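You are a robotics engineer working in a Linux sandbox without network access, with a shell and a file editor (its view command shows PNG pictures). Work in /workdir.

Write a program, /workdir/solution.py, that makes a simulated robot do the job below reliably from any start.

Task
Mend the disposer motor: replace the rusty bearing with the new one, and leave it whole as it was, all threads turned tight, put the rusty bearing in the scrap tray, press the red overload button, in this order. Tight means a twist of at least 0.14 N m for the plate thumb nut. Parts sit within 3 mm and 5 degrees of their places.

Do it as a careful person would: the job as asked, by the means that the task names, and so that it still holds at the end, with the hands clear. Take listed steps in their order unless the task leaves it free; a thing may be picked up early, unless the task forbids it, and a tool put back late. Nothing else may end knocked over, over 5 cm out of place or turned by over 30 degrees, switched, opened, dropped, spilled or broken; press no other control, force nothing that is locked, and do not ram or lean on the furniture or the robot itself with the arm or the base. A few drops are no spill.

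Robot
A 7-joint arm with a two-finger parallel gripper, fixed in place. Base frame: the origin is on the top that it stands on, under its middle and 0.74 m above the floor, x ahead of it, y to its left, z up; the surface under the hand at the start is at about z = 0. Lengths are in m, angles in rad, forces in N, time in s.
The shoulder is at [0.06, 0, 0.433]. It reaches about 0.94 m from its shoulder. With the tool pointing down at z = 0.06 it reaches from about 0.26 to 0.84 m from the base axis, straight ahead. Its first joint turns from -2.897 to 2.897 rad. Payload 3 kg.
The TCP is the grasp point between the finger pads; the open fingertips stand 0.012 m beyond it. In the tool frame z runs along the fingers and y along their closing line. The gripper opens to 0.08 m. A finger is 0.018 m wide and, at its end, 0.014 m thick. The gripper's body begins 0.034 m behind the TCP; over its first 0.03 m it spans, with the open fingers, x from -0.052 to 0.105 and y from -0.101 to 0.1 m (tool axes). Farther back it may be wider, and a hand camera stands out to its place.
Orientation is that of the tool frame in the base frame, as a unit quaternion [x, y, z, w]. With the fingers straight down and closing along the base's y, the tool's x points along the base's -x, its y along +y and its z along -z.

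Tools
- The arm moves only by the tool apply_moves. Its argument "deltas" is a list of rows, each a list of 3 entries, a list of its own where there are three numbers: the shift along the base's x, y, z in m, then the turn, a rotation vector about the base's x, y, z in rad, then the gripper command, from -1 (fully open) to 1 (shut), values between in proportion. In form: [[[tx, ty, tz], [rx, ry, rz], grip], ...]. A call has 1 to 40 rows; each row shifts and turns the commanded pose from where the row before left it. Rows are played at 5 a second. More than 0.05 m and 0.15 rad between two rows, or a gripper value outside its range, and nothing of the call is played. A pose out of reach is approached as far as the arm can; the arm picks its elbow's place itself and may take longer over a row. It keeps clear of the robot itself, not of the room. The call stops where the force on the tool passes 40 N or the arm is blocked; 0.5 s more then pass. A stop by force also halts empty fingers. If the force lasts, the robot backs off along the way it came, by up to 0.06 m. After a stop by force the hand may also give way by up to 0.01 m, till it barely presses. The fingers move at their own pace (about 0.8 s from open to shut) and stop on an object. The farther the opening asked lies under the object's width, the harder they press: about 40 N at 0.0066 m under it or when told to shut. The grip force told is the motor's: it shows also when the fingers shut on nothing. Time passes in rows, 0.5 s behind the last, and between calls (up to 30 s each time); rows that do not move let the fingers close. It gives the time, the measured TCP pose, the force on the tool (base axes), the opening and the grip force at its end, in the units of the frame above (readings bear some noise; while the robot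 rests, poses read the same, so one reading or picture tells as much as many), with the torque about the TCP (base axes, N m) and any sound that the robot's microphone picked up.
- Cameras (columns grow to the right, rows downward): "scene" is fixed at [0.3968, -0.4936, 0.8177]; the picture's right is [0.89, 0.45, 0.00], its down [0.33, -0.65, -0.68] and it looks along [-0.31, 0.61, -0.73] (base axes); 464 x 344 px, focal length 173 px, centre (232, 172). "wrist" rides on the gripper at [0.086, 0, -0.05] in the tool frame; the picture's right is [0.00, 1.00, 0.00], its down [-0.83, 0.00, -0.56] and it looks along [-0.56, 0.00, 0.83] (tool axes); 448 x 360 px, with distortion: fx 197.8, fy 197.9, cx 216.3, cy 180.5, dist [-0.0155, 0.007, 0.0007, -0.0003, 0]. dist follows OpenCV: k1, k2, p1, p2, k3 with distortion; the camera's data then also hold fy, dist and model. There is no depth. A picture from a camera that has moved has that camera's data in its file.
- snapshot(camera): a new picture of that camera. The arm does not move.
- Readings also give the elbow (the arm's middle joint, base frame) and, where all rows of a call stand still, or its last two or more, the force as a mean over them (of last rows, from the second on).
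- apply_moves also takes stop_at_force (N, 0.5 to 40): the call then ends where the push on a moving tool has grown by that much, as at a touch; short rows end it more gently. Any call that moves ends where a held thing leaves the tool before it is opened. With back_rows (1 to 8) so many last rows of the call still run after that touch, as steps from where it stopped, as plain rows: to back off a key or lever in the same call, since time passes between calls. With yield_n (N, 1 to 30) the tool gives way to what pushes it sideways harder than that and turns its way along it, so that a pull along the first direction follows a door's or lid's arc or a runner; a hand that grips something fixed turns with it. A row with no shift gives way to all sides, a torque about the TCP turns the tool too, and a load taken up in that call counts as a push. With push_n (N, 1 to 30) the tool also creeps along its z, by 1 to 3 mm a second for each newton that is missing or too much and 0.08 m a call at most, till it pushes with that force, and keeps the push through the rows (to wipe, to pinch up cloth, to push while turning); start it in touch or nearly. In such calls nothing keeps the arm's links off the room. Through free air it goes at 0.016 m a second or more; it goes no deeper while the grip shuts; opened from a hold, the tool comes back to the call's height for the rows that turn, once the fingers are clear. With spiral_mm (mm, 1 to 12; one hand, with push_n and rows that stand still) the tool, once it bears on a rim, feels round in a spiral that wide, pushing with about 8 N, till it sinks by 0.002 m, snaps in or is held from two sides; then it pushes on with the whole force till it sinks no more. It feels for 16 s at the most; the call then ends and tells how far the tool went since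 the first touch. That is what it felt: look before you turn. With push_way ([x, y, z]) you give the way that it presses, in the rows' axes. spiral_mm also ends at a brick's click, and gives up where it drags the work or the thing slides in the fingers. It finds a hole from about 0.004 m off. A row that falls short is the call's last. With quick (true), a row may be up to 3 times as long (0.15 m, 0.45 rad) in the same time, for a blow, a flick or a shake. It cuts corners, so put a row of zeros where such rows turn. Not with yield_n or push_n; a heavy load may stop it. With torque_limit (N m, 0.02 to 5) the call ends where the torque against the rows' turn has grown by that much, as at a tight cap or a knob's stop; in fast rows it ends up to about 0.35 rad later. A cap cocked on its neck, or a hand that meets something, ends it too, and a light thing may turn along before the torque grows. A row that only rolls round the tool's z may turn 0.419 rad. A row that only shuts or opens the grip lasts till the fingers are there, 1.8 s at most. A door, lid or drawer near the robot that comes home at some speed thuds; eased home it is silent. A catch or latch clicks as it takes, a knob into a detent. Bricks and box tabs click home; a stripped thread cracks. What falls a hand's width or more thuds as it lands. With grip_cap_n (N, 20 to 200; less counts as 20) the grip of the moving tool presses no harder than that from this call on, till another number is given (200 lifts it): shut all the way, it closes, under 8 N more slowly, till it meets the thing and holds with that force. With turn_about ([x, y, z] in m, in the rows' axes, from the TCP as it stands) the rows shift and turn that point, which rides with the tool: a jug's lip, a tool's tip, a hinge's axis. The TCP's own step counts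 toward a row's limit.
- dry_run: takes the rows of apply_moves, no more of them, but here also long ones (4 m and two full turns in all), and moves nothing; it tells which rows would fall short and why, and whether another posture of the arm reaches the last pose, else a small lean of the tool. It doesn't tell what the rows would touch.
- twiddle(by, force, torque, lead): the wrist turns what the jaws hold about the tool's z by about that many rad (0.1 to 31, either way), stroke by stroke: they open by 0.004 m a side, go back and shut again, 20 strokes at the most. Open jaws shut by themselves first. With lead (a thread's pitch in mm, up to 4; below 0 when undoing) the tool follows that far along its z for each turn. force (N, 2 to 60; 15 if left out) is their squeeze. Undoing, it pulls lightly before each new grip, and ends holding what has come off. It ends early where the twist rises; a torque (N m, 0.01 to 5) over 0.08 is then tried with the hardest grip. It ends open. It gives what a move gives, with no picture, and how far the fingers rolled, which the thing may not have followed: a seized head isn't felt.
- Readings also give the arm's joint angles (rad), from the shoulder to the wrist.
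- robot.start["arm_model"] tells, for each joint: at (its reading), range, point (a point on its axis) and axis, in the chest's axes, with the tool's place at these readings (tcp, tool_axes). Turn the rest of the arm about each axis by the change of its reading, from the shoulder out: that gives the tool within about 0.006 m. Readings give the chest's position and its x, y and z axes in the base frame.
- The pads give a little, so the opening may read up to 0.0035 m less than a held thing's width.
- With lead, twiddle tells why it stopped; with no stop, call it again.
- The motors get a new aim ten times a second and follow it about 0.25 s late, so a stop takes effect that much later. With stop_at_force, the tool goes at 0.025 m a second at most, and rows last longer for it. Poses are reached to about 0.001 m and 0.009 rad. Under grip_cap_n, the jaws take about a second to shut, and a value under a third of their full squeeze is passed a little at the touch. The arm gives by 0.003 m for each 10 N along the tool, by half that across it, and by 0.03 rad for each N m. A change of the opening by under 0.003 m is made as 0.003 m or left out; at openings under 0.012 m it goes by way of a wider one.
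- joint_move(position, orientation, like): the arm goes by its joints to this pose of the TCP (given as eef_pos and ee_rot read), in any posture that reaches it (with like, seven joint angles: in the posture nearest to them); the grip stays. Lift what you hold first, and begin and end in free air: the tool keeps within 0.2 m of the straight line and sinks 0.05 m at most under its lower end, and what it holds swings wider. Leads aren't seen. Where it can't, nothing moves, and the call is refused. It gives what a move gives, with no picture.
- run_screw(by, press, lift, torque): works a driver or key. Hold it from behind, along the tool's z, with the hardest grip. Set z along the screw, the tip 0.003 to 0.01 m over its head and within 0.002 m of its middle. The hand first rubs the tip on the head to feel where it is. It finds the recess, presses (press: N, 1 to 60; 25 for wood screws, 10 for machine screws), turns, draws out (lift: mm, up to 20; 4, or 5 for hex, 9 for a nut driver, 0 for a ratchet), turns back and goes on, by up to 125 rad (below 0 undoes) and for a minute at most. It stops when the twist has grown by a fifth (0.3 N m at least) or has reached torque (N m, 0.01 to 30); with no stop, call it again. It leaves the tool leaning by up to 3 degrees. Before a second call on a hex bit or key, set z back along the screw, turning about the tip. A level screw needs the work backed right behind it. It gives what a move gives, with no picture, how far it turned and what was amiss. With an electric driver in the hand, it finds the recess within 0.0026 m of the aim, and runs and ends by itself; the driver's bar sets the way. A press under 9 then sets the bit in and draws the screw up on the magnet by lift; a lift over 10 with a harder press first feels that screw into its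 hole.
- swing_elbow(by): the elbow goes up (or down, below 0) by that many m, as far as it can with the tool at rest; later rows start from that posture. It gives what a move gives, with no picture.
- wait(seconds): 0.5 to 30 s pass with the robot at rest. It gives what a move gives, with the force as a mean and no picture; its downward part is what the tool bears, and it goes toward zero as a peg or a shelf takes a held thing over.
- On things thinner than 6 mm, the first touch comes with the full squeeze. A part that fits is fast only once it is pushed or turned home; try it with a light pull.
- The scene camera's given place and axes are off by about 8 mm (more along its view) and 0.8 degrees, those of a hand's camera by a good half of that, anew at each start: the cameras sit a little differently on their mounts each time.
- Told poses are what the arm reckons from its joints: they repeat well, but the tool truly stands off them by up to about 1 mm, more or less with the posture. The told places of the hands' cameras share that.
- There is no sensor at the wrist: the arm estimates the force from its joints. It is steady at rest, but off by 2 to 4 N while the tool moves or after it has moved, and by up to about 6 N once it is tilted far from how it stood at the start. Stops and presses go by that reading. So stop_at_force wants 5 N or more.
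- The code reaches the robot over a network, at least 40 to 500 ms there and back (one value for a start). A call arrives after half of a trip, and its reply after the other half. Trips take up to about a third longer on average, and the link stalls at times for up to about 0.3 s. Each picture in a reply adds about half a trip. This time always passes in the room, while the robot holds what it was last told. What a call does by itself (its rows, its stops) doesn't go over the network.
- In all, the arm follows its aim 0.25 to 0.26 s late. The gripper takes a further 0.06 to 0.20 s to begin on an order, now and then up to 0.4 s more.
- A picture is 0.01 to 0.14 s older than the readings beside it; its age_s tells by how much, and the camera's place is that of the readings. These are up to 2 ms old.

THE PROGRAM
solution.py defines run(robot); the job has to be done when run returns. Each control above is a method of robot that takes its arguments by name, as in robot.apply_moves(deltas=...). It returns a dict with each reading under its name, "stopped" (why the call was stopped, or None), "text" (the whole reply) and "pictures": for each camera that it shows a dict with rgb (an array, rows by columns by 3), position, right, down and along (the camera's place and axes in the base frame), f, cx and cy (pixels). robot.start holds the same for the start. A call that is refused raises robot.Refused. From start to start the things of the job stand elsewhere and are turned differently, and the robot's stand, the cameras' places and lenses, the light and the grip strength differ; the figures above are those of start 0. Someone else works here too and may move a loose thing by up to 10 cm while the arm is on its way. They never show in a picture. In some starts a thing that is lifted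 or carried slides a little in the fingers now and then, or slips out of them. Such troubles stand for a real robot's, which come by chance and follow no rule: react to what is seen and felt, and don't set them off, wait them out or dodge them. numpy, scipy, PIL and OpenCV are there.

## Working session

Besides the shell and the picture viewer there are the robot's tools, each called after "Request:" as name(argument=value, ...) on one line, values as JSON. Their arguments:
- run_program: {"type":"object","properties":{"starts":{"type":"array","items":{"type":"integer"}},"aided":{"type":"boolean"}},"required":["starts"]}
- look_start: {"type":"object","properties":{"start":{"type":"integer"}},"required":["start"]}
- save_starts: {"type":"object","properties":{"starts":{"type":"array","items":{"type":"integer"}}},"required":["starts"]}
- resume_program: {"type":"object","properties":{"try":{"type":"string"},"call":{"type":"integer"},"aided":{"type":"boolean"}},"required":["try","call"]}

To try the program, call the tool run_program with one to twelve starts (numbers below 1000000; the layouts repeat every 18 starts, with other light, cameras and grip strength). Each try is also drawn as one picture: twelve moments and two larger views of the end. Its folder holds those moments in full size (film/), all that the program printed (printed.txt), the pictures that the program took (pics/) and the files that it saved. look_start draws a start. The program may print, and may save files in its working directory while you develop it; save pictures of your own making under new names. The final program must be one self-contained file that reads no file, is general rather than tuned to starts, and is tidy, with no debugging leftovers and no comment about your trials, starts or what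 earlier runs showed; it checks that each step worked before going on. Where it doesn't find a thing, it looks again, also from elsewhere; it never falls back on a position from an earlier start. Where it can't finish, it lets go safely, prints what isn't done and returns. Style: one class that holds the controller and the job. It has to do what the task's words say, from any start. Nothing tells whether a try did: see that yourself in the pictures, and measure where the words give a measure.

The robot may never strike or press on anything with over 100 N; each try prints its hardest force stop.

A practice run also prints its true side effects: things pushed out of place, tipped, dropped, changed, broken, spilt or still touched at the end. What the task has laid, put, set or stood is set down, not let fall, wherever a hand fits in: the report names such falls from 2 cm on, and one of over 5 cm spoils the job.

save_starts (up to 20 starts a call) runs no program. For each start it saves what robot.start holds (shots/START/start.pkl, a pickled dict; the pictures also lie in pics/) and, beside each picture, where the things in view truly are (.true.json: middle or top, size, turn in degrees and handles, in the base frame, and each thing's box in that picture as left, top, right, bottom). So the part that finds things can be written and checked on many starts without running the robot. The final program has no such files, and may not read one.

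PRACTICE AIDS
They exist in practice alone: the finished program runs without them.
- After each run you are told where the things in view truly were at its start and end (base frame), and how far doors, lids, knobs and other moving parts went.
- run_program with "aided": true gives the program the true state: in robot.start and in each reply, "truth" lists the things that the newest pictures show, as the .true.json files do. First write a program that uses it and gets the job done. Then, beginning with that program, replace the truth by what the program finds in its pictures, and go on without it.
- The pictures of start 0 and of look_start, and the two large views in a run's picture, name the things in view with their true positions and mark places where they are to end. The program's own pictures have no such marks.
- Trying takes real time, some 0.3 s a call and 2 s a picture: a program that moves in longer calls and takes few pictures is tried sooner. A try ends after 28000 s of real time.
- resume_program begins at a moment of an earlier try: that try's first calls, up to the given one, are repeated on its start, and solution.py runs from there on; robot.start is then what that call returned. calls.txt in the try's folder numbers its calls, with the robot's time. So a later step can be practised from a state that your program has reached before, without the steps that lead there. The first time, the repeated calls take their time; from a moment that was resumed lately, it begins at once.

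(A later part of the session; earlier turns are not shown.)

```bash
cd /workdir && cat src/20_vision.py src/30_find.py
```

```text
    # ------------------------------------------------------------------ pictures

    @staticmethod
    def develop(picture, gap=0.08):
        """A picture with its colour cast removed, as Lab and as hue and saturation."""
        rgb = picture["rgb"].astype(np.float32) / 255
        soft = cv2.GaussianBlur(rgb, (0, 0), 1.5)[::3, ::3].reshape(-1, 3)
        top = soft.max(1)
        grey = soft[(top > 0.15) & (top < 0.95) & (top - soft.min(1) < 0.3 * top)]
        if len(grey) > 200:
            rgb = rgb / np.median(grey / grey.mean(1, keepdims=True), axis=0).astype(np.float32)
        rgb = np.clip(rgb, 0, 1)
        hsv = cv2.cvtColor(cv2.GaussianBlur(rgb, (0, 0), 0.7), cv2.COLOR_RGB2HSV)
        return {
            "lab": cv2.GaussianBlur(cv2.cvtColor(rgb, cv2.COLOR_RGB2Lab), (0, 0), 0.6),
            "hsv": hsv,
            "axes": Rotation.from_matrix(
                np.column_stack([picture[k] for k in ("right", "down", "along")])).as_matrix(),
            "origin": np.array(picture["position"], float),
            "focal": (picture["f"], picture.get("fy", picture["f"])),
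            "centre": (picture["cx"], picture["cy"]),
            "dist": picture.get("dist", np.zeros(5)),
            "gap": gap,
        }

    def camera(self, view, mount=None):
        """The camera's true place and axes: the told ones with the mount's error taken out."""
        if view["gap"] is None:
            return view["origin"], view["axes"]
        mount = self.mount if mount is None else mount
        return (view["origin"] + view["axes"] @ mount[:3],
                view["axes"] @ Rotation.from_rotvec(mount[3:]).as_matrix())

    def project(self, view, points, mount=None):
        origin, axes = self.camera(view, mount)
        local = (np.asarray(points) - origin) @ axes
        depth = np.maximum(local[..., 2], 1e-4)
        x, y = np.clip(local[..., 0] / depth, -3, 3), np.clip(local[..., 1] / depth, -3, 3)
        k1, k2, p1, p2, k3 = view["dist"]
        rr = x * x + y * y
        scale = 1 + rr * (k1 + rr * (k2 + rr * k3))
        u = x * scale + 2 * p1 * x * y + p2 * (rr + 2 * x * x)
        v = y * scale + 2 * p2 * x * y + p1 * (rr + 2 * y * y)
        return np.stack([u, v], -1) * view["focal"] + view["centre"]

    @staticmethod
    def in_sight(view, pixels):
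        """Which pixels lie inside the picture and clear of the fingers."""
        rows, cols = view["lab"].shape[:2]
        u, v = pixels[..., 0], pixels[..., 1]
        seen = (u > 3) & (u < cols - 4) & (v > 3) & (v < rows - 4)
        if view["gap"] is not None:
            x = np.abs(u - view["centre"][0]) / view["focal"][0]
            y = (v - view["centre"][1]) / view["focal"][1]
            inner = 5 * view["gap"]
            fingers = (y > 0.28) & (x > inner - 0.07) & (x < inner + 0.24 + 1.3 * (y - 0.28))
            seen &= ~fingers & (y < 0.78)
        return seen

    @staticmethod
    def sample(image, pixels):
        """The image's values at these pixels, interpolated."""
        flat = pixels.reshape(-1, 2).astype(np.float32)
        count = len(flat)
        flat = np.resize(flat, (count // 1024 + 1, 1024, 2))
        values = cv2.remap(image, flat, None, cv2.INTER_LINEAR, borderMode=cv2.BORDER_REPLICATE)
        return values.reshape(-1, *image.shape[2:])[:count].reshape(pixels.shape[:-1] + image.shape[2:])

    @staticmethod
    def tint(view, colour):
        """How well each pixel has the named colour, from 0 to 1."""
        hue, spread, least, most = COLOURS[colour]
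        h, s, v = cv2.split(view["hsv"])
        off = np.abs((h - hue + 180) % 360 - 180)
        return (np.clip((spread - off) / 5 + 1, 0, 1) * np.clip(np.minimum(s - least, most - s) / 0.12 + 1, 0, 1)
                * np.clip(v / 0.05 - 1, 0, 1)).astype(np.float32)

    # ------------------------------------------------------------------ outlines

    @staticmethod
    def outline(shape):
        """Points along a shape's edges and the edges' directions, in the shape's frame."""
        points, tangents = [], []
        for x, y, z, radius in shape["circles"]:
            angle = np.linspace(0, 2 * np.pi, int(np.clip(radius * 3500, 28, 130)), endpoint=False)
            cos, sin = np.cos(angle), np.sin(angle)
            points.append(np.column_stack([x + radius * cos, y + radius * sin, z + 0 * cos]))
            tangents.append(np.column_stack([-sin, cos, 0 * cos]))
        for x0, x1, y0, y1, z in shape.get("boxes", ()):
            corners = np.array([[x0, y0, z], [x1, y0, z], [x1, y1, z], [x0, y1, z]])
            for start, side in zip(corners, np.roll(corners, -1, 0) - corners):
                length = np.linalg.norm(side)
                share = np.linspace(0.07, 0.93, int(np.clip(length * 400, 8, 30)))
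                points.append(start + share[:, None] * side)
                tangents.append(np.tile(side / length, (len(share), 1)))
        return np.vstack(points), np.vstack(tangents)

    @staticmethod
    def turn(pose):
        """The rotation of a pose [x, y, z, yaw, tilt about x, tilt about y]."""
        return (Rotation.from_rotvec([pose[4], pose[5], 0]) * Rotation.from_euler("z", pose[3])).as_matrix()

    def placed(self, pose, points):
        return np.asarray(points) @ self.turn(pose).T + pose[:3]

    def edges(self, view, shape, pose, mount=None, held=False):
        """The outline points that the view can show, with their pixels and the normals there."""
        points, tangents = self.outline(shape)
        eye = (self.camera(view, mount)[0] - pose[:3]) @ self.turn(pose)
        seen = np.ones(len(points), bool)
        slope = (eye - points)[:, :2] / np.maximum(eye[2] - points[:, 2:], 1e-4)
        for x, y, low, high, radius in shape["solids"]:
            first = np.maximum(low - points[:, 2], 0.0003)
            last = high - points[:, 2]
            offset = points[:, :2] - (x, y)
            rise = np.clip(-(offset * slope).sum(1) / ((slope ** 2).sum(1) + 1e-9), first, last)
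            seen &= (last < first) | (np.linalg.norm(offset + slope * rise[:, None], axis=1) > radius)
        pixels = self.project(view, self.placed(pose, points), mount)
        along = self.project(view, self.placed(pose, points + 1e-4 * tangents), mount) - pixels
        normals = along[:, ::-1] * (1, -1) / (np.linalg.norm(along, axis=1, keepdims=True) + 1e-12)
        if held:
            seen &= (np.abs(normals[:, 1]) > 0.45) | (np.hypot(*points[:, :2].T) < 0.4 * view["gap"])
        else:
            seen &= self.in_sight(view, pixels)
        return points[seen], pixels[seen], normals[seen]

    def contrast(self, view, pixels, normals, reach):
        """The colour step across each pixel along its normal, per pixel of distance."""
        step = self.sample(view["lab"], pixels + reach * normals) - self.sample(view["lab"], pixels - reach * normals)
        return np.linalg.norm(step, axis=-1) / (2 * reach)

    def snap(self, view, shape, pose, spread, step, held=False):
        """The pose, shifted within the spread, at which the outline lies best on the picture's edges."""
        points, _, normals = self.edges(view, shape, pose, held=held)
        if len(points) < 12:
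            return pose
        thin = slice(None, None, len(points) // 220 + 1)
        points, normals = self.placed(pose, points[thin]), normals[thin]
        ticks = [np.arange(-int(s / step), int(s / step) + 1) * step for s in spread]
        shifts = np.stack(np.meshgrid(*ticks), -1).reshape(-1, 3)
        if held:
            shifts = shifts @ view["tool"].T
        pixels = self.project(view, points + shifts[:, None])
        score = np.tanh(self.contrast(view, pixels, normals, 1.0) / 4).mean(1)
        return pose + np.r_[shifts[np.argmax(score)], 0, 0, 0]

    def measure(self, view, shape, pose, reach, mount=None, held=False):
        """For each outline point, the nearest clear edge of the picture along its normal."""
        points, pixels, normals = self.edges(view, shape, pose, mount, held)
        if not len(points):
            return points, pixels, normals, np.zeros(0)
        offsets = np.arange(-reach - 0.5, reach + 0.6, 0.5)
        across = pixels[:, None] + offsets[:, None] * normals[:, None]
        steps = self.contrast(view, across, normals[:, None], 0.6)
        peak = (steps[:, 1:-1] >= steps[:, :-2]) & (steps[:, 1:-1] > steps[:, 2:])
        merit = peak * np.tanh(steps[:, 1:-1] / 8) * np.exp(-0.5 * (offsets[1:-1] / (0.6 * reach)) ** 2)
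        index = np.arange(len(points))
        best = merit.argmax(1)
        before, top, after = (steps[index, best + k] for k in range(3))
        exact = offsets[best + 1] + 0.25 * np.clip((after - before) / (2 * top - before - after + 1e-6), -1, 1)
        weight = peak[index, best] * np.clip((top - 0.8) / 2.5, 0, 1)
        return points, pixels + exact[:, None] * normals, normals, weight

    def fit(self, views, shape, pose, slack, reaches=(3, 2, 1.5, 1.5), mount_slack=np.zeros(6), held=False):
        """Fits a shape's pose, and the camera's mount if that has slack, to the edges in the views.

        Returns the pose, the mount and the share of the outline that lies on an edge.
        """
        start = np.r_[pose, self.mount]
        slack = np.r_[slack, mount_slack]
        basis = np.eye(12)
        if held:
            tool = views[0]["tool"]
            basis[:3, :3], basis[4:6, 4:6] = tool, tool[:2, :2]
        basis = (basis * slack)[:, slack > 0]
        unknown = np.zeros(basis.shape[1])
        share = 0.0
        for reach in reaches:
            state = start + basis @ unknown
            found = [self.measure(view, shape, state[:6], reach, state[6:], held) for view in views]
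            weight = np.concatenate([f[3] for f in found])
            if len(weight) < 12:
                return pose, self.mount, 0.0

            def misses(values):
                trial = start + basis @ values
                return np.concatenate([
                    ((self.project(view, self.placed(trial[:6], f[0]), trial[6:]) - f[1]) * f[2]).sum(1)
                    for view, f in zip(views, found)])

            miss = misses(unknown)
            slopes = np.column_stack([(misses(unknown + 0.01 * e) - miss) / 0.01 for e in np.eye(len(unknown))])
            for _ in range(6):
                firm = weight / (1 + (miss / (0.22 * reach)) ** 2) / EDGE_NOISE ** 2
                change = -np.linalg.solve(slopes.T @ (firm[:, None] * slopes) + np.eye(len(unknown)),
                                          slopes.T @ (firm * miss) + unknown)
                unknown, miss = unknown + change, miss + slopes @ change
            share = float(np.mean(weight * (np.abs(miss) < 0.7)))
        state = start + basis @ unknown
        return state[:6], state[6:], share

    # ------------------------------------------------------------------ finding things

    def plan_view(self, view, centre, half, z, cell):
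        """The pixels of a level square grid round the centre, and the grid's points."""
        ticks = np.arange(-int(half / cell), int(half / cell) + 1) * cell
        x, y = np.meshgrid(centre[0] + ticks, centre[1] + ticks)
        points = np.stack([x, y, np.full_like(x, z)], -1)
        return self.project(view, points).astype(np.float32), points

    def round_places(self, view, shape, centre, radius, floor, count):
        """The places where the shape's top circles fit the picture's edges best."""
        circles = [c for c in shape["circles"] if c[:2] == (0, 0)]
        z = circles[0][2]
        radii = [c[3] for c in circles if abs(c[2] - z) < 0.0015]
        origin = self.camera(view)[0]
        cell = max(radius / 170, 0.8 * (origin[2] - floor - z) / view["focal"][0], max(radii) / 40)
        pixels, points = self.plan_view(view, centre, radius + max(radii), floor + z, cell)
        lab = cv2.GaussianBlur(self.sample(view["lab"], pixels), (0, 0), 0.8)
        gy, gx = np.gradient(lab, axis=(0, 1))
        norm = self.in_sight(view, pixels) / ((gx * gx + gy * gy).sum(-1) + 1.5 ** 2)
        ticks = np.arange(-int(max(radii) / cell) - 3, int(max(radii) / cell) + 4)
        x, y = np.meshgrid(ticks, ticks)
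        ring = sum(np.exp(-0.5 * (np.hypot(x, y) - r / cell) ** 2) for r in radii)
        angle = 2 * np.arctan2(y, x)
        score = sum(cv2.filter2D((field * norm).astype(np.float32), -1, ring * wave / ring.sum(),
                                 borderType=cv2.BORDER_CONSTANT)
                    for field, wave in (((gx * gx - gy * gy).sum(-1), np.cos(angle)),
                                        (2 * (gx * gy).sum(-1), np.sin(angle))))
        if not shape.get("keyed"):
            spot = shape["spots"][0]
            band = np.exp(-0.5 * (np.hypot(x, y) - spot[3] / cell) ** 2)
            tint = self.sample(self.tint(view, spot[4]), pixels)
            score *= 0.5 + cv2.filter2D(tint, -1, band / band.sum())
        score[np.linalg.norm(points[..., :2] - centre[:2], axis=-1) > radius] = 0
        peaks = np.argwhere((score == cv2.dilate(score, np.ones((9, 9)))) & (score > 0.04))
        peaks = sorted(peaks, key=lambda p: -score[tuple(p)])[:count]
        return [points[tuple(p)][:2] for p in peaks]

    def colour_match(self, view, shape, poses):
        """How well the shape's coloured spots are matched at each pose."""
        x, y, z, radius, colour = shape["spots"][0]
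        angle = np.linspace(0, 2 * np.pi, 24, endpoint=False)
        ring = np.column_stack([x + radius * np.cos(angle), y + radius * np.sin(angle), z + 0 * angle])
        pixels = self.project(view, [self.placed(pose, ring) for pose in poses])
        return self.sample(self.tint(view, colour), pixels).mean(1)

    def evenness(self, view, shape, pose):
        """How much of the colour on a round part's top depends on nothing but the distance from its axis."""
        *_, z, radius = shape["circles"][0]
        angle = np.linspace(0, 2 * np.pi, 24, endpoint=False)
        radii = np.linspace(0.1, 1.0, 12)[:, None] * radius
        points = np.stack([radii * np.cos(angle), radii * np.sin(angle), z + 0 * radii * angle], -1)
        lab = self.sample(view["lab"], self.project(view, self.placed(pose, points)))
        return float(lab.mean(1).var(0).sum() / (lab.reshape(-1, 3).var(0).sum() + 1.0))

    def behind_motor(self, view, points):
        """Which of the points on the bench the motor hides from the camera."""
        origin = self.camera(view)[0]
        hidden = False
        for z in np.linspace(0, MOTOR_HEIGHT, 10):
            ray = points[..., :2] + (origin[:2] - points[..., :2]) * z / origin[2]
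            hidden = hidden | (np.linalg.norm(ray - self.motor[:2], axis=-1) < MOTOR_RADIUS + 0.01)
        return hidden & (points[..., 2] < 0.1) & (origin[2] > MOTOR_HEIGHT)

    def best_turn(self, view, shape, pose):
        """The pose turned so that the shape's off-centre marks lie on the picture's."""
        points, tangents = self.outline(dict(shape, circles=[c for c in shape["circles"] if c[:2] != (0, 0)]))
        poses = [np.r_[pose[:3], yaw, 0, 0] for yaw in np.arange(-np.pi, np.pi, 0.035)]
< truncated lines 270-276 >
...4):
        """Poses of the shape near the centre in a view, each with its quality, the best first."""
        keyed = shape.get("keyed", False)
        rough = 0.003 if self.calibrated and view["gap"] is not None else 0.012
        found = []
        for place in self.round_places(view, shape, centre, radius, floor, count):
            pose = np.r_[place, floor, 0, 0, 0]
            if keyed:
                pose = self.best_turn(view, shape, pose)
                pose = self.snap(view, shape, pose, (rough, rough, rough), rough / 3)
            pose, _, share = self.fit([view], shape, pose, [0.004, 0.004, rough, 0.05 * keyed, 0, 0])
            match = self.colour_match(view, shape, [pose])[0]
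            shown = self.in_sight(view, self.project(view, self.placed(pose, self.outline(shape)[0]))).mean()
            if share > 0.35 and match > 0.25 and shown > 0.55 and (keyed or not self.behind_motor(view, pose[:3])):
                evenness = 1.0 if keyed else self.evenness(view, shape, pose)
                found.append((share * min(1.0, match + 0.6) * min(1.0, evenness + 0.35), pose))
        return sorted(found, key=lambda item: -item[0])

    def agreed_sighting(self, views, name, centre, radius):
        """The summed quality and the pose of the sighting on the bench that the views agree on best."""
        seen = [(quality, pose) for view in views
                for quality, pose in self.sightings(view, PARTS[name], centre, radius, count=10)
                if all(np.linalg.norm((pose[:3] - place)[:2]) > 0.012 for _, place in self.known_parts())]
        votes = [(sum(quality for quality, other in seen if np.linalg.norm((other - pose)[:2]) < 0.007), pose)
                 for _, pose in sorted(seen, key=lambda sighting: -sighting[0])]
        return max(votes, key=lambda vote: vote[0], default=(0, np.zeros(6)))

    def motor_shape(self):
        """The motor with the parts that are on it now."""
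        shape = {key: list(value) if isinstance(value, list) else value for key, value in HOUSING.items()}
        shape["boxes"] = list(HOUSING["boxes"])
        if "plate" not in self.fitted:
            shape["circles"] += OPEN_TOP
            return shape
        for seat in ("plate", "near stud", "far stud"):
            if seat in self.fitted:
                part, (x, _, z) = PARTS[self.fitted[seat]], SEATS[seat]
                shape["circles"] += [(c[0] + x, c[1], c[2] + z, c[3]) for c in part["circles"]]
                shape["boxes"] += [(*b[:4], b[4] + z) for b in part.get("boxes", ())]
                shape["solids"] += [(s[0] + x, s[1], s[2] + z, s[3] + z, s[4]) for s in part["solids"]]
        return shape

    def seat(self, name):
        return self.placed(self.motor, SEATS[name])

    def find_motor(self):
        """Finds the motor in the first pictures, else by looking all round, and goes over it."""
        pictures = self.robot.start["pictures"]

        def views():
            yield self.develop(pictures["wrist"], self.state["finger_gap"])
            yield self.develop(pictures["scene"], None)
            for height, lean in ((0.4, 0.0), (0.36, 0.3)):
                self.go(self.at_height(height))
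                for turn in (0.0, 1.5, 3.0, -1.5):
                    if self.glide(np.r_[self.aim[:3], self.polar(self.aim)[1] + turn, lean]):
                        yield self.look()

        shape = self.motor_shape()
        for view in views():
            for _, pose in self.sightings(view, shape, SHOULDER, 0.72, count=6)[:2]:
                if self.polar(pose)[0] < 0.3:
                    continue
                self.motor = pose
                self.go(self.at_height(min(self.aim[2], 0.4)))
                above = self.look_down(pose[:2] - 0.04 * self.heading(self.polar(pose)[1]))
                seen = self.sightings(above, shape, pose, 0.15)
                if seen and seen[0][0] > 0.5:
                    self.motor = seen[0][1] * (1, 1, 0, 1, 0, 0)
                    self.mount[2] += seen[0][1][2]
                    return above
        raise RuntimeError("the motor was not found")

    def calibrate(self):
        """Finds how the hand camera truly sits, from views of the motor with the hand turned and shifted."""
        shape = self.motor_shape()
        marks, rough_mount = self.outline(shape)[0][::10], self.mount
        for _ in range(3):
            angle = self.polar(self.motor)[1]
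            views, pixels = [], []
            for turn, side, z in ((-1.4, 0.045, 0.25), (-0.3, -0.045, 0.23), (0.8, 0.0, 0.215),
                                  (1.9, 0.045, 0.23), (3.0, -0.045, 0.25)):
                place = self.motor[:2] + side * self.heading(angle + np.pi / 2)
                self.travel([*place, z, angle + turn, 0])
                view = self.look()
                seen = self.sightings(view, shape, self.motor, 0.13, count=2)
                if seen:
                    pose = self.fit([view], shape, seen[0][1], [0.005, 0.005, 0.005, 0.03, 0.02, 0.02])[0]
                    views.append(view)
                    pixels.append(self.project(view, self.placed(pose, marks)))
                    self.motor = pose * (1, 1, 0, 1, 0, 0)
            if len(views) < 4:
                continue

            def misses(values):
                points = self.placed(np.r_[values[:2], 0, values[2], 0, 0], marks)
                return np.concatenate([(self.project(view, points, values[3:]) - seen).ravel()
                                       for view, seen in zip(views, pixels)] + [values[3:] / 0.005])

            guess = least_squares(misses, np.r_[self.motor[[0, 1, 3]], np.zeros(6)], loss="cauchy", x_scale=0.01).x
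            self.mount = guess[3:]
            pose, self.mount, share = self.fit(
                views, shape, np.r_[guess[:2], 0, guess[2], 0, 0], [0.005, 0.005, 0, 0.03, 0.002, 0.002],
                mount_slack=np.repeat([0.005, 0.01], 3))
            if share > 0.55:
                self.motor, self.calibrated = pose * (1, 1, 0, 1, 0, 0), True
                return
            self.mount = rough_mount
        raise RuntimeError("the hand camera could not be calibrated on the motor")

    def check_motor(self, view, keep=False):
        """Measures the motor's place again; tells whether it still stands where it stood."""
        shape = self.motor_shape()
        pose, _, share = self.fit([view], shape, self.motor, [0.002, 0.002, 0.0005, 0.01, 0, 0], (4, 2.5, 1.5, 1.5))
        if share > 0.45:
            if not keep or np.linalg.norm((pose - self.motor)[:2]) > 0.0025:
                self.motor = pose * (1, 1, 0, 1, 0, 0)
            return True
        for height in (None, 0.33, 0.4):
            if height:
                view = self.look_down(self.motor, height)
            seen = self.sightings(view, shape, self.motor, 0.2)
            if seen and seen[0][0] > 0.4:
                self.motor = seen[0][1] * (1, 1, 0, 1, 0, 0)
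                return False
        raise RuntimeError("the motor is not where it stood and was not found again")

    def find_tray(self, views, colour, centre, radius):
        """Notes where the tray of this colour stands, from the view that shows it best; tells whether any does."""
        cell, boxes = 0.002, []
        for view in views:
            pixels, points = self.plan_view(view, centre, radius + 0.09, TRAY_RIMS[colour] - 0.004, cell)
            mask = (self.sample(self.tint(view, colour), pixels) > 0.5) & self.in_sight(view, pixels)
            mask = cv2.morphologyEx(mask.astype(np.uint8), cv2.MORPH_OPEN, np.ones((3, 3)))
            for contour in cv2.findContours(mask, cv2.RETR_EXTERNAL, cv2.CHAIN_APPROX_SIMPLE)[0]:
                box = cv2.minAreaRect(contour)
                misfit = np.abs(np.sort(box[1]) * cell - TRAY_SIZE).max()
                if misfit < 0.025 and cv2.contourArea(contour) * cell ** 2 > 0.007:
                    boxes.append((misfit, points[0, 0, :2] + cv2.boxPoints(box) * cell))
        if boxes:
            corners = min(boxes, key=lambda pair: pair[0])[1]
            self.trays[colour] = {"middle": corners.mean(0), "sides": corners[[1, 3]] - corners[0],
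                                  "rim": np.linspace(corners, np.roll(corners, 1, 0), 20).reshape(-1, 2)}
        return bool(boxes)

    def map_bench(self, views):
        """Maps how far each place on the bench is from its edge and from the things on it."""
        cell = 0.004
        plain, covered, slopes = 0, 0, []
        for view in views:
            pixels, points = self.plan_view(view, self.motor, 0.56, 0.0, cell)
            origin = self.camera(view)[0]
            seen = self.in_sight(view, pixels) & (np.linalg.norm(points - origin, axis=-1) < 0.75)
            seen &= ~self.behind_motor(view, points)
            lab = self.sample(view["lab"], pixels)
            odd = (np.hypot(lab[..., 1], lab[..., 2]) > 9) | (lab[..., 0] < 0.45 * np.median(lab[seen][:, 0]))
            gy, gx = np.gradient(cv2.GaussianBlur(lab[..., 0], (0, 0), 1.0))
            even = cv2.erode((seen & ~odd).astype(np.uint8), np.ones((9, 9))) > 0
            slopes.append(np.column_stack([points[even][:, :2], gx[even], gy[even]]))
            plain = plain | (seen & ~odd)
            covered = covered | (seen & odd)
        points = points[..., :2]
        covered = cv2.morphologyEx(covered.astype(np.uint8), cv2.MORPH_OPEN, np.ones((2, 2)))
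        on_bench = [self.motor[:2]] + [item["pose"][:2] for item in self.lying]
        on_bench += [tray["middle"] for tray in self.trays.values()]
        inside = walled = np.full(covered.shape, np.inf)
        for normal, offset in self.bench_edges(np.vstack(slopes), np.array(on_bench + [np.zeros(2)])):
            inside = np.minimum(inside, offset - points @ normal)
            if normal @ self.robot.start["pictures"]["scene"]["position"][:2] < offset:
                walled = np.minimum(walled, offset - points @ normal)
        unknown = cv2.morphologyEx(covered, cv2.MORPH_OPEN, np.ones((4, 4))) * (inside > 0)
        for place, size in zip(on_bench, (0.16, 0.11, 0.11)):
            unknown[np.linalg.norm(points - place, axis=-1) < size] = 0
        covered = cv2.morphologyEx(covered, cv2.MORPH_CLOSE, cv2.getStructuringElement(cv2.MORPH_ELLIPSE, (17, 17)))
        room, elbow_room = (cv2.distanceTransform(free.astype(np.uint8), cv2.DIST_L2, 5) * cell
                            for free in ((plain > 0) & (covered == 0), unknown == 0))
        kept = np.s_[::2, ::2]
        self.bench = {"points": points[kept].reshape(-1, 2), "room": room[kept].ravel(),
                      "elbow room": elbow_room[kept].ravel(), "inside": inside[kept].ravel(),
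                      "head room": np.minimum(elbow_room, walled)[kept].ravel()}

    @staticmethod
    def bench_edges(slopes, on_bench):
        """Long, sharp, straight lines that leave the given places well on one side."""
        best = []
        for angle in np.radians(np.arange(0, 360, 0.5)):
            normal = np.array([np.cos(angle), np.sin(angle)])
            least = (on_bench @ normal).max() + 0.1
            bins = np.round((slopes[:, :2] @ normal - least) / 0.004).astype(int) + 6
            kept = (bins >= 0) & (bins < 130)
            total = np.bincount(bins[kept], np.tanh(slopes[kept, 2:] @ normal / 0.8), 130)
            score = np.abs(total[4:-4] - (total[:-8] + total[8:]) / 2)
            best.append((score.max(), normal, least + (score.argmax() - 2) * 0.004))
        edges = []
        for score, normal, offset in sorted(best, key=lambda line: -line[0]):
            if score > 100 and all(normal @ other < 0.7 for other, _ in edges):
                edges.append((normal, offset))
        return edges

    def head_room(self, point):
        """How far the point is from unknown things, and from the bench's edges that may have a wall behind them."""
        if not self.bench:
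            return 0.0
        return self.bench["head room"][np.linalg.norm(self.bench["points"] - point[:2], axis=1).argmin()]

    def free_spots(self, name):
        """Places on the bench for a part, the best first: near the motor, in easy reach, clear of everything."""
        points = self.bench["points"]
        half = MOTOR_RADIUS if name == "plate" else 0.025
        reach = np.linalg.norm(points - SHOULDER, axis=1)
        away = np.linalg.norm(points - self.motor[:2], axis=1)
        sideways = np.abs((points - self.motor[:2]) @ self.heading(self.polar(self.motor)[1] + np.pi / 2))
        room = np.minimum(self.bench["room"], self.bench["inside"] - 0.005) - half
        cost = (np.abs(away - 0.215) + 0.3 * np.abs(reach - 0.5) + 3 * np.maximum(0.34 - reach, 0)
                - 0.7 * np.minimum(self.bench["inside"] - half, 0.07)
                - np.minimum(self.bench["elbow room"], 0.2) - 2 * np.minimum(sideways, 0.14))
        taken = [(item["pose"][:2], item["name"]) for item in self.lying]
        if name != "plate":
            if self.fitted.get("plate") and "new bearing" not in self.fitted.values():
                taken += [(spot, "plate") for spot in self.free_spots("plate")[:1]]
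            cost += sum(0.4 * np.linalg.norm(points - place, axis=1) for place, other in taken if other == "plate")
        for place, other in taken:
            size = MOTOR_RADIUS if other == "plate" else 0.025
            room = np.minimum(room, np.linalg.norm(points - place, axis=1) - size - half)
        usable = (room > 0.006) & (reach > 0.3) & (reach < 0.72) & (away > 0.19) & (self.bench["elbow room"] > 0.11)
        spots = []
        for spot in points[usable][np.argsort((cost - 3 * np.minimum(room, 0.02))[usable])]:
            if len(spots) < 6 and all(np.linalg.norm(spot - other) > 0.04 for other in spots):
                yaws = self.wrist_yaws(spot, np.arange(0, 6.28, 0.4))
                if any(self.clearance(np.r_[spot, PARTS[name]["grasp"], yaw, 0]) > 0.02 for yaw in yaws):
                    spots.append(spot)
        return spots

    def survey(self):
        """Finds the motor, the scrap tray, the new bearing and room to lay parts down."""
        views = [self.find_motor()]
        outward = self.heading(self.polar(self.motor)[1])
        views.append(self.look_down(self.motor[:2] + 0.14 * outward))
        views.append(self.look_down(self.motor[:2] - 0.24 * outward))
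        self.calibrate()
        self.find_tray(views, "red", self.motor, 0.5)
        self.lying = []
        spare = self.note_lying("new bearing", np.r_[self.motor[:2] - 0.24 * outward, 0, 0, 0, 0], lost=True)
        quality, pose = self.agreed_sighting(views, "new bearing", self.motor, 0.42)
        if quality > 0.5:
            spare["pose"] = pose
        else:
            self.search(spare)
        spare["pose"][2], spare["lost"] = TRAY_FLOOR, False
        self.map_bench(views)
        if not self.free_spots("plate"):
            raise RuntimeError("there is no room on the bench for the plate")
```

```bash
cd /workdir && cat src/35_lost.py src/40_hold.py
```

```text
    # ------------------------------------------------------------------ parts that lie askew

    @staticmethod
    def unit(vectors):
        return vectors / (np.linalg.norm(vectors, axis=-1, keepdims=True) + 1e-9)

    def evidence(self, view, colour, blur):
        """Per pixel: the direction of the edge there as a doubled angle, its strength, and the colour's match."""
        gy, gx = np.gradient(view["lab"], axis=(0, 1))
        energy = (gx * gx + gy * gy).sum(-1) + 2.0 ** 2
        layers = [(gx * gx - gy * gy).sum(-1) / energy, 2 * (gx * gy).sum(-1) / energy, self.tint(view, colour)]
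        sight = self.in_sight(view, np.moveaxis(np.indices(energy.shape)[::-1], 0, -1))
        return cv2.GaussianBlur(np.dstack(layers).astype(np.float32) * sight[..., None], (0, 0), blur)

    def ring_scores(self, view, evidence, shape, centres, axes, count):
        """How well a ring with each of these centres and axes explains the view's edges and colours."""
        half = shape["height"] / 2
        rings = np.array([c[2:] for c in shape["circles"] if c[:2] == (0, 0)]) - (half, 0)
        angle = (np.arange(count) + 0.5) * 2 * np.pi / count
        around = np.column_stack([np.cos(angle), np.sin(angle), 0 * angle])
        points, tangents = [], []
        for z, radius in rings:
            covered = any(abs(r - radius) < 0.001 and above > z + 0.004 for above, r in rings)
            shown = around[: count // 2 if covered else count]
            points += [radius * shown + (0, 0, z)]
            tangents += [np.cross((0, 0, radius), shown) * 2 * np.pi / count]
            if covered:
                points += [np.array([(side * radius, 0, z + k * half / 2) for side in (-1, 1) for k in (1, 3)])]
                tangents += [np.tile((0, 0, half), (4, 1))]
        points, tangents = np.vstack(points), np.vstack(tangents)
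        sight = self.unit(self.camera(view)[0] - centres)
        up = axes * np.sign((axes * sight).sum(1, keepdims=True))
        across = self.unit(np.cross(sight, up))
        frames = np.stack([across, np.cross(up, across), up], 1)
        pixels = self.project(view, centres[:, None] + points @ frames)
        along = self.project(view, centres[:, None] + (points + tangents) @ frames) - pixels
        found = self.sample(evidence, pixels)
        u, v = along[..., 0], along[..., 1]
        length = np.hypot(u, v) + 1e-6
        way = np.stack([v * v - u * u, -2 * u * v], -1) / length[..., None] ** 2
        match = (way * found[..., :2]).sum(-1)
        if shape.get("keyed"):
            edge = 1.15 * match.mean(1)
        else:
            lengthwise = (way * self.unit((way * length[..., None]).sum(1, keepdims=True))).sum(-1)
            sides, ends = ((match * weight).sum(1) / weight.sum(1)
                           for weight in (length * (1 + lengthwise), length * (1 - lengthwise)))
            edge = np.sqrt(np.maximum(sides, 0) * np.maximum(ends, 0))
        *_, z, radius, colour = shape["spots"][-1]
        spot = radius * around + (0, 0, z - half)
        wall = rings[0, 1] * around[1: count // 2 - 1]
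        face, wall = (self.sample(evidence, self.project(view, centres[:, None] + p @ frames))[..., 2].mean(1)
                      for p in (spot, wall))
        facing = (up * sight).sum(1)
        wall = {"blue": 0.5, "steel": face}.get(colour, wall)
        return edge * (0.3 + 0.7 * (facing * face + (1 - facing) * wall))

    def relief(self, points, margin):
        """The height of the known things under the points; a margin widens what stands up."""
        local = (points[..., :2] - self.motor[:2]) @ self.turn(self.motor)[:2, :2]
        heights = BOARD_TOP * (np.abs(local) < np.add(HOUSING["boxes"][0][1:4:2], margin)).all(-1)
        for colour, tray in self.trays.items():
            local = (points[..., :2] - tray["middle"]) @ self.unit(tray["sides"]).T
            outside = (np.abs(local) - np.linalg.norm(tray["sides"], axis=1) / 2).max(-1)
            heights = np.maximum(heights, TRAY_RIMS[colour] * (np.abs(outside + 0.001) < 0.0025 + margin))
        rings = [(*self.placed(self.motor, (x, y, 0))[:2], *rest) for x, y, *rest in RELIEF]
        rings += [(*place[:2], -1, c[3], place[2] + c[2]) for name, place in self.known_parts()
                  for c in PARTS[name]["circles"] if c[:2] == (0, 0)]
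        for x, y, inner, outer, top in rings:
            radius = np.hypot(points[..., 0] - x, points[..., 1] - y)
            heights = np.maximum(heights, top * ((radius > inner - margin) & (radius < outer + margin)))
        return heights

    def known_parts(self):
        return ([(name, self.seat(seat)) for seat, name in self.fitted.items()]
                + [(item["name"], item["pose"][:3]) for item in self.lying if not item["lost"]])

    def resting(self, shape, places, axes, margin):
        """How high the centre of a part with this axis lies when it is lowered onto each place."""
        radius, half = shape["circles"][0][3], shape["height"] / 2
        around = self.heading(np.arange(12) * np.pi / 6).T
        top = shape["circles"][0][2] - half
        points = np.vstack([np.column_stack([r * around, np.full(12, z)])
                            for r, z in ((radius, -half), (0.65 * radius, -half), (radius, top))])
        up = axes * np.where(axes[:, 2:] < 0, -1, 1)
        across = self.unit(np.cross(up, (1e-4, 0, 1)))
        offsets = points @ np.stack([across, np.cross(up, across), up], 1)
        under = self.relief(places[:, None, :2] + offsets[..., :2], margin)
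        if shape.get("keyed"):
            under[under > 0.1] = np.maximum(under[under > 0.1], SEATS["plate"][2])
        return (under - offsets[..., 2]).max(1)

    def propped(self):
        """Centres and axes of the plate as it stands on its edge and leans on the motor."""
        azimuth, tilt, floor = (grid.ravel() for grid in np.meshgrid(
            np.arange(0, 2 * np.pi, 0.035), np.arange(0.6, 1.56, 0.04), (0, BOARD_TOP)))
        out = np.minimum((SEATS["plate"][2] - floor) / np.tan(tilt), 2 * MOTOR_RADIUS * np.cos(tilt))
        out += MOTOR_RADIUS * (1 - np.cos(tilt))
        axes = np.column_stack([(np.sin(tilt) * self.heading(azimuth)).T, np.cos(tilt)])
        middles = np.column_stack([self.motor[:2] + (out * self.heading(azimuth)).T,
                                   floor + MOTOR_RADIUS * np.sin(tilt)])
        return middles + PARTS["plate"]["height"] / 2 * axes, axes

    def guesses(self, views, layers, shape, place, radius):
        """Centres and axes with which a part may have come to rest round the place."""
        ticks = np.arange(-radius, radius, 0.004)
        places = np.stack(np.meshgrid(ticks, ticks), -1).reshape(-1, 2)
        places = place + places[np.linalg.norm(places, axis=1) < radius]
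        upright = np.tile((0.0, 0.0, 1.0), (len(places), 1))
        centres = np.column_stack([places, self.resting(shape, places, upright, -0.0025)])
        promise = 0
        for view, layer in zip(views, layers):
            if shape.get("keyed"):
                promise += self.ring_scores(view, cv2.GaussianBlur(layer, (0, 0), 2), shape, centres, upright, 24)
            else:
                promise += self.sample(cv2.GaussianBlur(layer[..., 2], (0, 0), 6), self.project(view, centres))
        tilts = (0, 0.13, 0.3, 0.7) if shape.get("keyed") else (0, 0.5, 1.0, 1.5)
        axes = [np.r_[np.sin(tilt) * self.heading(2 * np.pi * k / count), np.cos(tilt)]
                for tilt, count in zip(tilts, (1, 7, 12, 13)) for k in range(count)]
        places = places[np.argsort(-promise)[:700]]
        places, axes = np.repeat(places, len(axes), 0), np.tile(axes, (len(places), 1))
        low, high = (self.resting(shape, places, axes, margin) for margin in (-0.0025, 0.0015))
        levels = [(low + k * 0.007, low > -1) for k in range(3)] + [(high, high > low + 0.018)]
        poses = [(np.column_stack([places, z])[kept], axes[kept]) for z, kept in levels]
        return [np.vstack(values) for values in zip(*poses, *[self.propped()] * shape.get("keyed", 0))]

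    def locate(self, views, item, place, radius):
        """The score, centre and axis of the pose round the place that fits the part best in all views."""
        shape = PARTS[item["name"]]
        doubts = [(spot, 0.0) for name, spot in self.known_parts()
                  if "plate" not in (name, item["name"]) and name != self.fitted.get("bearing")]
        doubts += [(spot, MISS_TRUST) for spot, _ in item["misses"]]

        def scores(layers, centres, axes, count):
            blocks = [slice(k, k + 4000) for k in range(0, len(centres), 4000)]
            seen = np.array([self.in_sight(view, self.project(view, centres)) & ~self.behind_motor(view, centres)
                             for view in views])
            score = [np.concatenate([self.ring_scores(view, layer, shape, centres[b], axes[b], count) for b in blocks])
                     for view, layer in zip(views, layers)]
            score = (seen * score).sum(0) / np.maximum(seen.sum(0), 2.1)
            for spot, trust in doubts:
                score[np.linalg.norm((centres - spot)[:, :2], axis=1) < 0.012] *= trust
            return score

        def likely(centres, axes):
            low, high = (self.resting(shape, centres, axes, margin) for margin in (-0.0025, 0.0015))
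            sunk, afloat = low - centres[:, 2], centres[:, 2] - high
            return 1 - 60 * np.maximum(sunk - 0.002, 0) - 25 * np.maximum(afloat - 0.002, 0)

        coarse, fine = ([self.evidence(view, shape["spots"][-1][4], blur) for view in views] for blur in (1.3, 0.6))
        centres, axes = self.guesses(views, coarse, shape, place, radius)
        count = 24 if shape.get("keyed") else 12
        best = np.argsort(-scores(coarse, centres, axes, count))[:150]
        centres, axes = centres[best], axes[best]
        chance, tilting = np.random.default_rng(0), 0.0024 / shape["circles"][0][3]
        for spread, kept in ((1.0, 100), (0.7, 60), (0.5, 40), (0.35, 20), (0.25, 10), (0.15, 1)):
            noise = spread * chance.normal(size=(2, len(centres), 40, 3)) * (np.arange(40) > 0)[:, None]
            tried = centres[:, None] + 0.0015 * noise[0], self.unit(axes[:, None] + tilting * noise[1])
            flat = [values.reshape(-1, 3) for values in tried]
            score = (scores(coarse if spread > 0.6 else fine, *flat, 2 * count) * likely(*flat)).reshape(-1, 40)
            best = np.argsort(-score.max(1))[:kept]
            centres, axes = (values[best, score[best].argmax(1)] for values in tried)
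        return score.max(), centres[0], axes[0] * np.sign(axes[0, 2])

    # ------------------------------------------------------------------ taking up and setting down

    def note_lying(self, name, pose, lost=False):
        """Remembers a part that lies loose, and with it the places and yaws at which the hand has missed it."""
        self.lying.append({"name": name, "pose": pose, "lost": lost, "misses": []})
        return self.lying[-1]

    @staticmethod
    def missed_yaws(item):
        return [yaw for spot, yaw in item["misses"] if np.linalg.norm((spot - item["pose"][:3])[:2]) < 0.012]

    def try_for(self, item, taking, *arguments):
        """Tries to take a lying part; after a miss the part counts as lost."""
        try:
            taking(item, *arguments)
        except RuntimeError:
            item["misses"].append((item["pose"][:3] + (0, 0, PARTS[item["name"]]["height"] / 2), self.aim[3]))
            item["lost"] = True
            raise

    def note_hold(self, name, pose):
        """Remembers how the part at this pose sits in the hand."""
        tool = self.tool.as_matrix()
        self.held, self.hold = name, (tool.T @ (pose[:3] - self.tcp), tool.T @ self.turn(pose))
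        self.askew = None

    def held_pose(self):
        tool = self.tool.as_matrix()
        axes = tool @ self.hold[1]
        tilt = np.cross((0, 0, 1), axes[:, 2])
        tilt *= np.arccos(np.clip(axes[2, 2], -1, 1)) / (np.linalg.norm(tilt) + 1e-9)
        level = Rotation.from_rotvec(-tilt).as_matrix() @ axes
        return np.r_[self.tcp + tool @ self.hold[0], np.arctan2(level[1, 0], level[0, 0]), tilt[:2]]

    def check_hold(self, view):
        """Measures how the part sits in the fingers now; tells whether it could be made out."""
        shape, pose = PARTS[self.held], self.held_pose()
        yaw = 0.03 * shape.get("keyed", False)
        fitted, _, share = self.fit([view], shape, pose, [0.001, 0.001, 0.0002, yaw, 0.005, 0.005], held=True)
        if share < 0.5:
            pose = self.snap(view, shape, pose, (0.008, 0, 0.008), 0.001, held=True)
            slid, _, better = self.fit([view], shape, pose, [0.002, 0.001, 0.002, 3 * yaw, 0.03, 0.2], held=True)
            if better > share + 0.08:
                fitted, share = slid, better
        if share > 0.35:
            self.note_hold(self.held, fitted)
        return share > 0.35

    def carrying(self, place, yaw):
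        """The stance that holds the part level at the place."""
        offset, axes = self.hold
        lean = np.arctan2(axes[0, 2], -axes[2, 2])
        lean *= abs(lean) > 0.04
        return np.r_[place - self.attitude(yaw, lean).apply(offset), yaw, lean]

    def grasping(self, name, pose, yaw, lean=0.0):
        """The stance that takes a part by its sides with the fingertips just over its underside."""
        turn = self.attitude(yaw, lean)
        lowest = turn.apply([-np.sign(lean) * FINGER_HALF_WIDTH, 0, FINGERTIP])
        on_axis = turn.apply([-np.clip(lean / 0.75, -1, 1) * FINGER_HALF_WIDTH, 0, FINGERTIP])
        return np.r_[pose[:2] - on_axis[:2], pose[2] + PARTS[name]["grasp"] - FINGERTIP - lowest[2], yaw, lean]

    def roomiest(self, name, stances, item=None):
        """A few unlike ones of the stances, with room for the hand and for the fingers round the part."""
        ring = np.array([self.heading(angle) for angle in np.linspace(0, 2 * np.pi, 80)])
        board = self.outline(HOUSING)[0]
        things = [self.placed(self.motor, board)[:, :2]] + [tray["rim"] for tray in self.trays.values()]
        things += [other["pose"][:2] + PARTS[other["name"]]["circles"][0][3] * ring
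                   for other in self.lying if other is not item]
        things = np.vstack(things)
        fingers = (FINGER_HALF_WIDTH, (PARTS[name]["width"] + SPARE_GAP) / 2 + FINGER_THICKNESS)
        rated = []
        for stance in stances:
            offsets = (things - stance[:2]) @ np.column_stack([self.heading(stance[3] + k) for k in (0, np.pi / 2)])
            finger_room = np.linalg.norm(np.maximum(np.abs(offsets) - fingers, 0), axis=1).min()
            room = self.clearance(stance)
            if room > MARGIN and finger_room > 0:
                turning = abs(stance[3] - self.polar(stance)[1] - np.mean(WRIST_TURN))
                rated.append((min(room, 0.03) + 2 * min(finger_room, 0.008) - 0.002 * turning, stance))
        chosen = []
        for _, stance in sorted(rated, key=lambda pair: -pair[0]):
            if all(abs(stance[3] - other[3]) > 0.35 for other in chosen):
                chosen.append(stance)
        return chosen[:4]

    def grasps(self, item):
        """Stances to take a lying part, the upright ones first."""
        name, pose = item["name"], item["pose"]
        yaws = self.wrist_yaws(pose)
        if name == "plate":
            turns = [t for t in np.arange(4) * np.pi / 2 if self.wrist_yaws(self.motor, [self.motor[3] + t])]
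            yaws = self.wrist_yaws(pose, pose[3] + np.array(turns))
        for lean in LEANS:
            stances = [self.grasping(name, pose, yaw, lean) for yaw in yaws]
            stances = [stance for stance in stances if not self.stand_hides(stance, pose[:3])]
            for cramped in (False, True):
                yield from self.roomiest(name, [s for s in stances if self.cramped([s, s]) == cramped], item)

    def stand_hides(self, stance, point):
        """Whether the robot's stand is in the camera's line to the point, from a little over the stance."""
        eye = stance[:3] + self.attitude(*stance[3:]).apply(CAMERA) + (0, 0, 0.025)
        line = np.linspace(point, eye, 30)
        return ((line > STAND[0] - 0.005) & (line < STAND[1] + (0.005, 0.005, 0))).all(1).any()

    def pick(self, name):
        self.try_for(next(item for item in self.lying if item["name"] == name), self.take_up)
        self.straighten()

    def take_up(self, item):
        """Takes up a part that lies flat."""
        name = item["name"]
        self.jaws(PARTS[name]["width"] + SPARE_GAP)
        for _ in range(3):
            stance = self.go_down(self.grasps(item), 0.1 if name == "plate" else 0.065)
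            view = self.look()
            seen = self.sightings(view, PARTS[name], item["pose"], 0.025, item["pose"][2])
            if not seen:
                break
            moved = seen[0][1] - item["pose"]
            item["pose"] = seen[0][1]
            item["pose"][2] = TRAY_FLOOR * (item["pose"][2] > TRAY_FLOOR / 2)
            turned = ((moved[3] + np.pi) % (2 * np.pi) - np.pi) * (name == "plate")
            if np.linalg.norm(moved[:2]) < 0.008 and abs(turned) < 0.15:
                self.close_on(item, view, stance[3] + turned, stance[4])
            self.rise()
            if self.held:
                return
        raise RuntimeError(f"the {name} is not seen where it lay")

    def close_on(self, item, view, yaw, lean):
        """Goes down round a part that the view shows, checks its place again and grips it."""
        name, shape = item["name"], PARTS[item["name"]]
        keyed = shape.get("keyed", False)
        pose = self.fit([view], shape, item["pose"], [0.003, 0.003, 0.001, 0.03 * keyed, 0, 0])[0]
        stance = self.grasping(name, pose, yaw, lean)
        self.go(stance + (0, 0, 0.025, 0, 0))
        views = [view, self.look()]
        pose, _, share = self.fit(views, shape, pose, [0.002, 0.002, 0.002, 0.03 * keyed, 0, 0])
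        if share < 0.5:
            raise RuntimeError(f"the {name} does not lie flat")
        item["pose"] = pose
        stance = self.grasping(name, pose, yaw, lean)
        self.go(stance + (0, 0, 0.02, 0, 0))
        if self.touch(stance[2], 8) and self.tcp[2] > stance[2] + 0.003:
            raise RuntimeError(f"the fingers did not get down round the {name}")
        self.settle()
        self.jaws(0)
        if not self.gripping(name):
            raise RuntimeError(f"the {name} was not gripped")
        self.lying = [other for other in self.lying if other is not item]
        self.note_hold(name, pose)
        self.check_hold(self.look())

    def set_down(self, places):
        """Sets the held part down at the first of the places that the arm can get to."""
        name = self.held
        stance = self.go_down((stance for place in places for stance in self.roomiest(
            name, [self.carrying(place, yaw) for yaw in self.wrist_yaws(place)])), 0.04)
        place = stance[:3] + self.attitude(*stance[3:]).apply(self.hold[0])
        self.check_hold(self.look())
        stance = self.carrying(place, stance[3])
        self.go(stance + (0, 0, 0.02, 0, 0))
        if not self.touch(stance[2] - 0.008) or self.held_pose()[2] > place[2] + 0.006:
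            self.bench["room"] = np.minimum(self.bench["room"],
                                            np.linalg.norm(self.bench["points"] - place[:2], axis=1))
            raise RuntimeError(f"the place for the {name} was not free")
        pose = self.held_pose()
        self.jaws(PARTS[name]["width"] + SPARE_GAP)
        self.note_lying(name, np.r_[pose[:2], place[2], pose[3], 0, 0])
        self.rise()

    def lay_aside(self):
        self.set_down(np.r_[spot, 0.0] for spot in self.free_spots(self.held))
```

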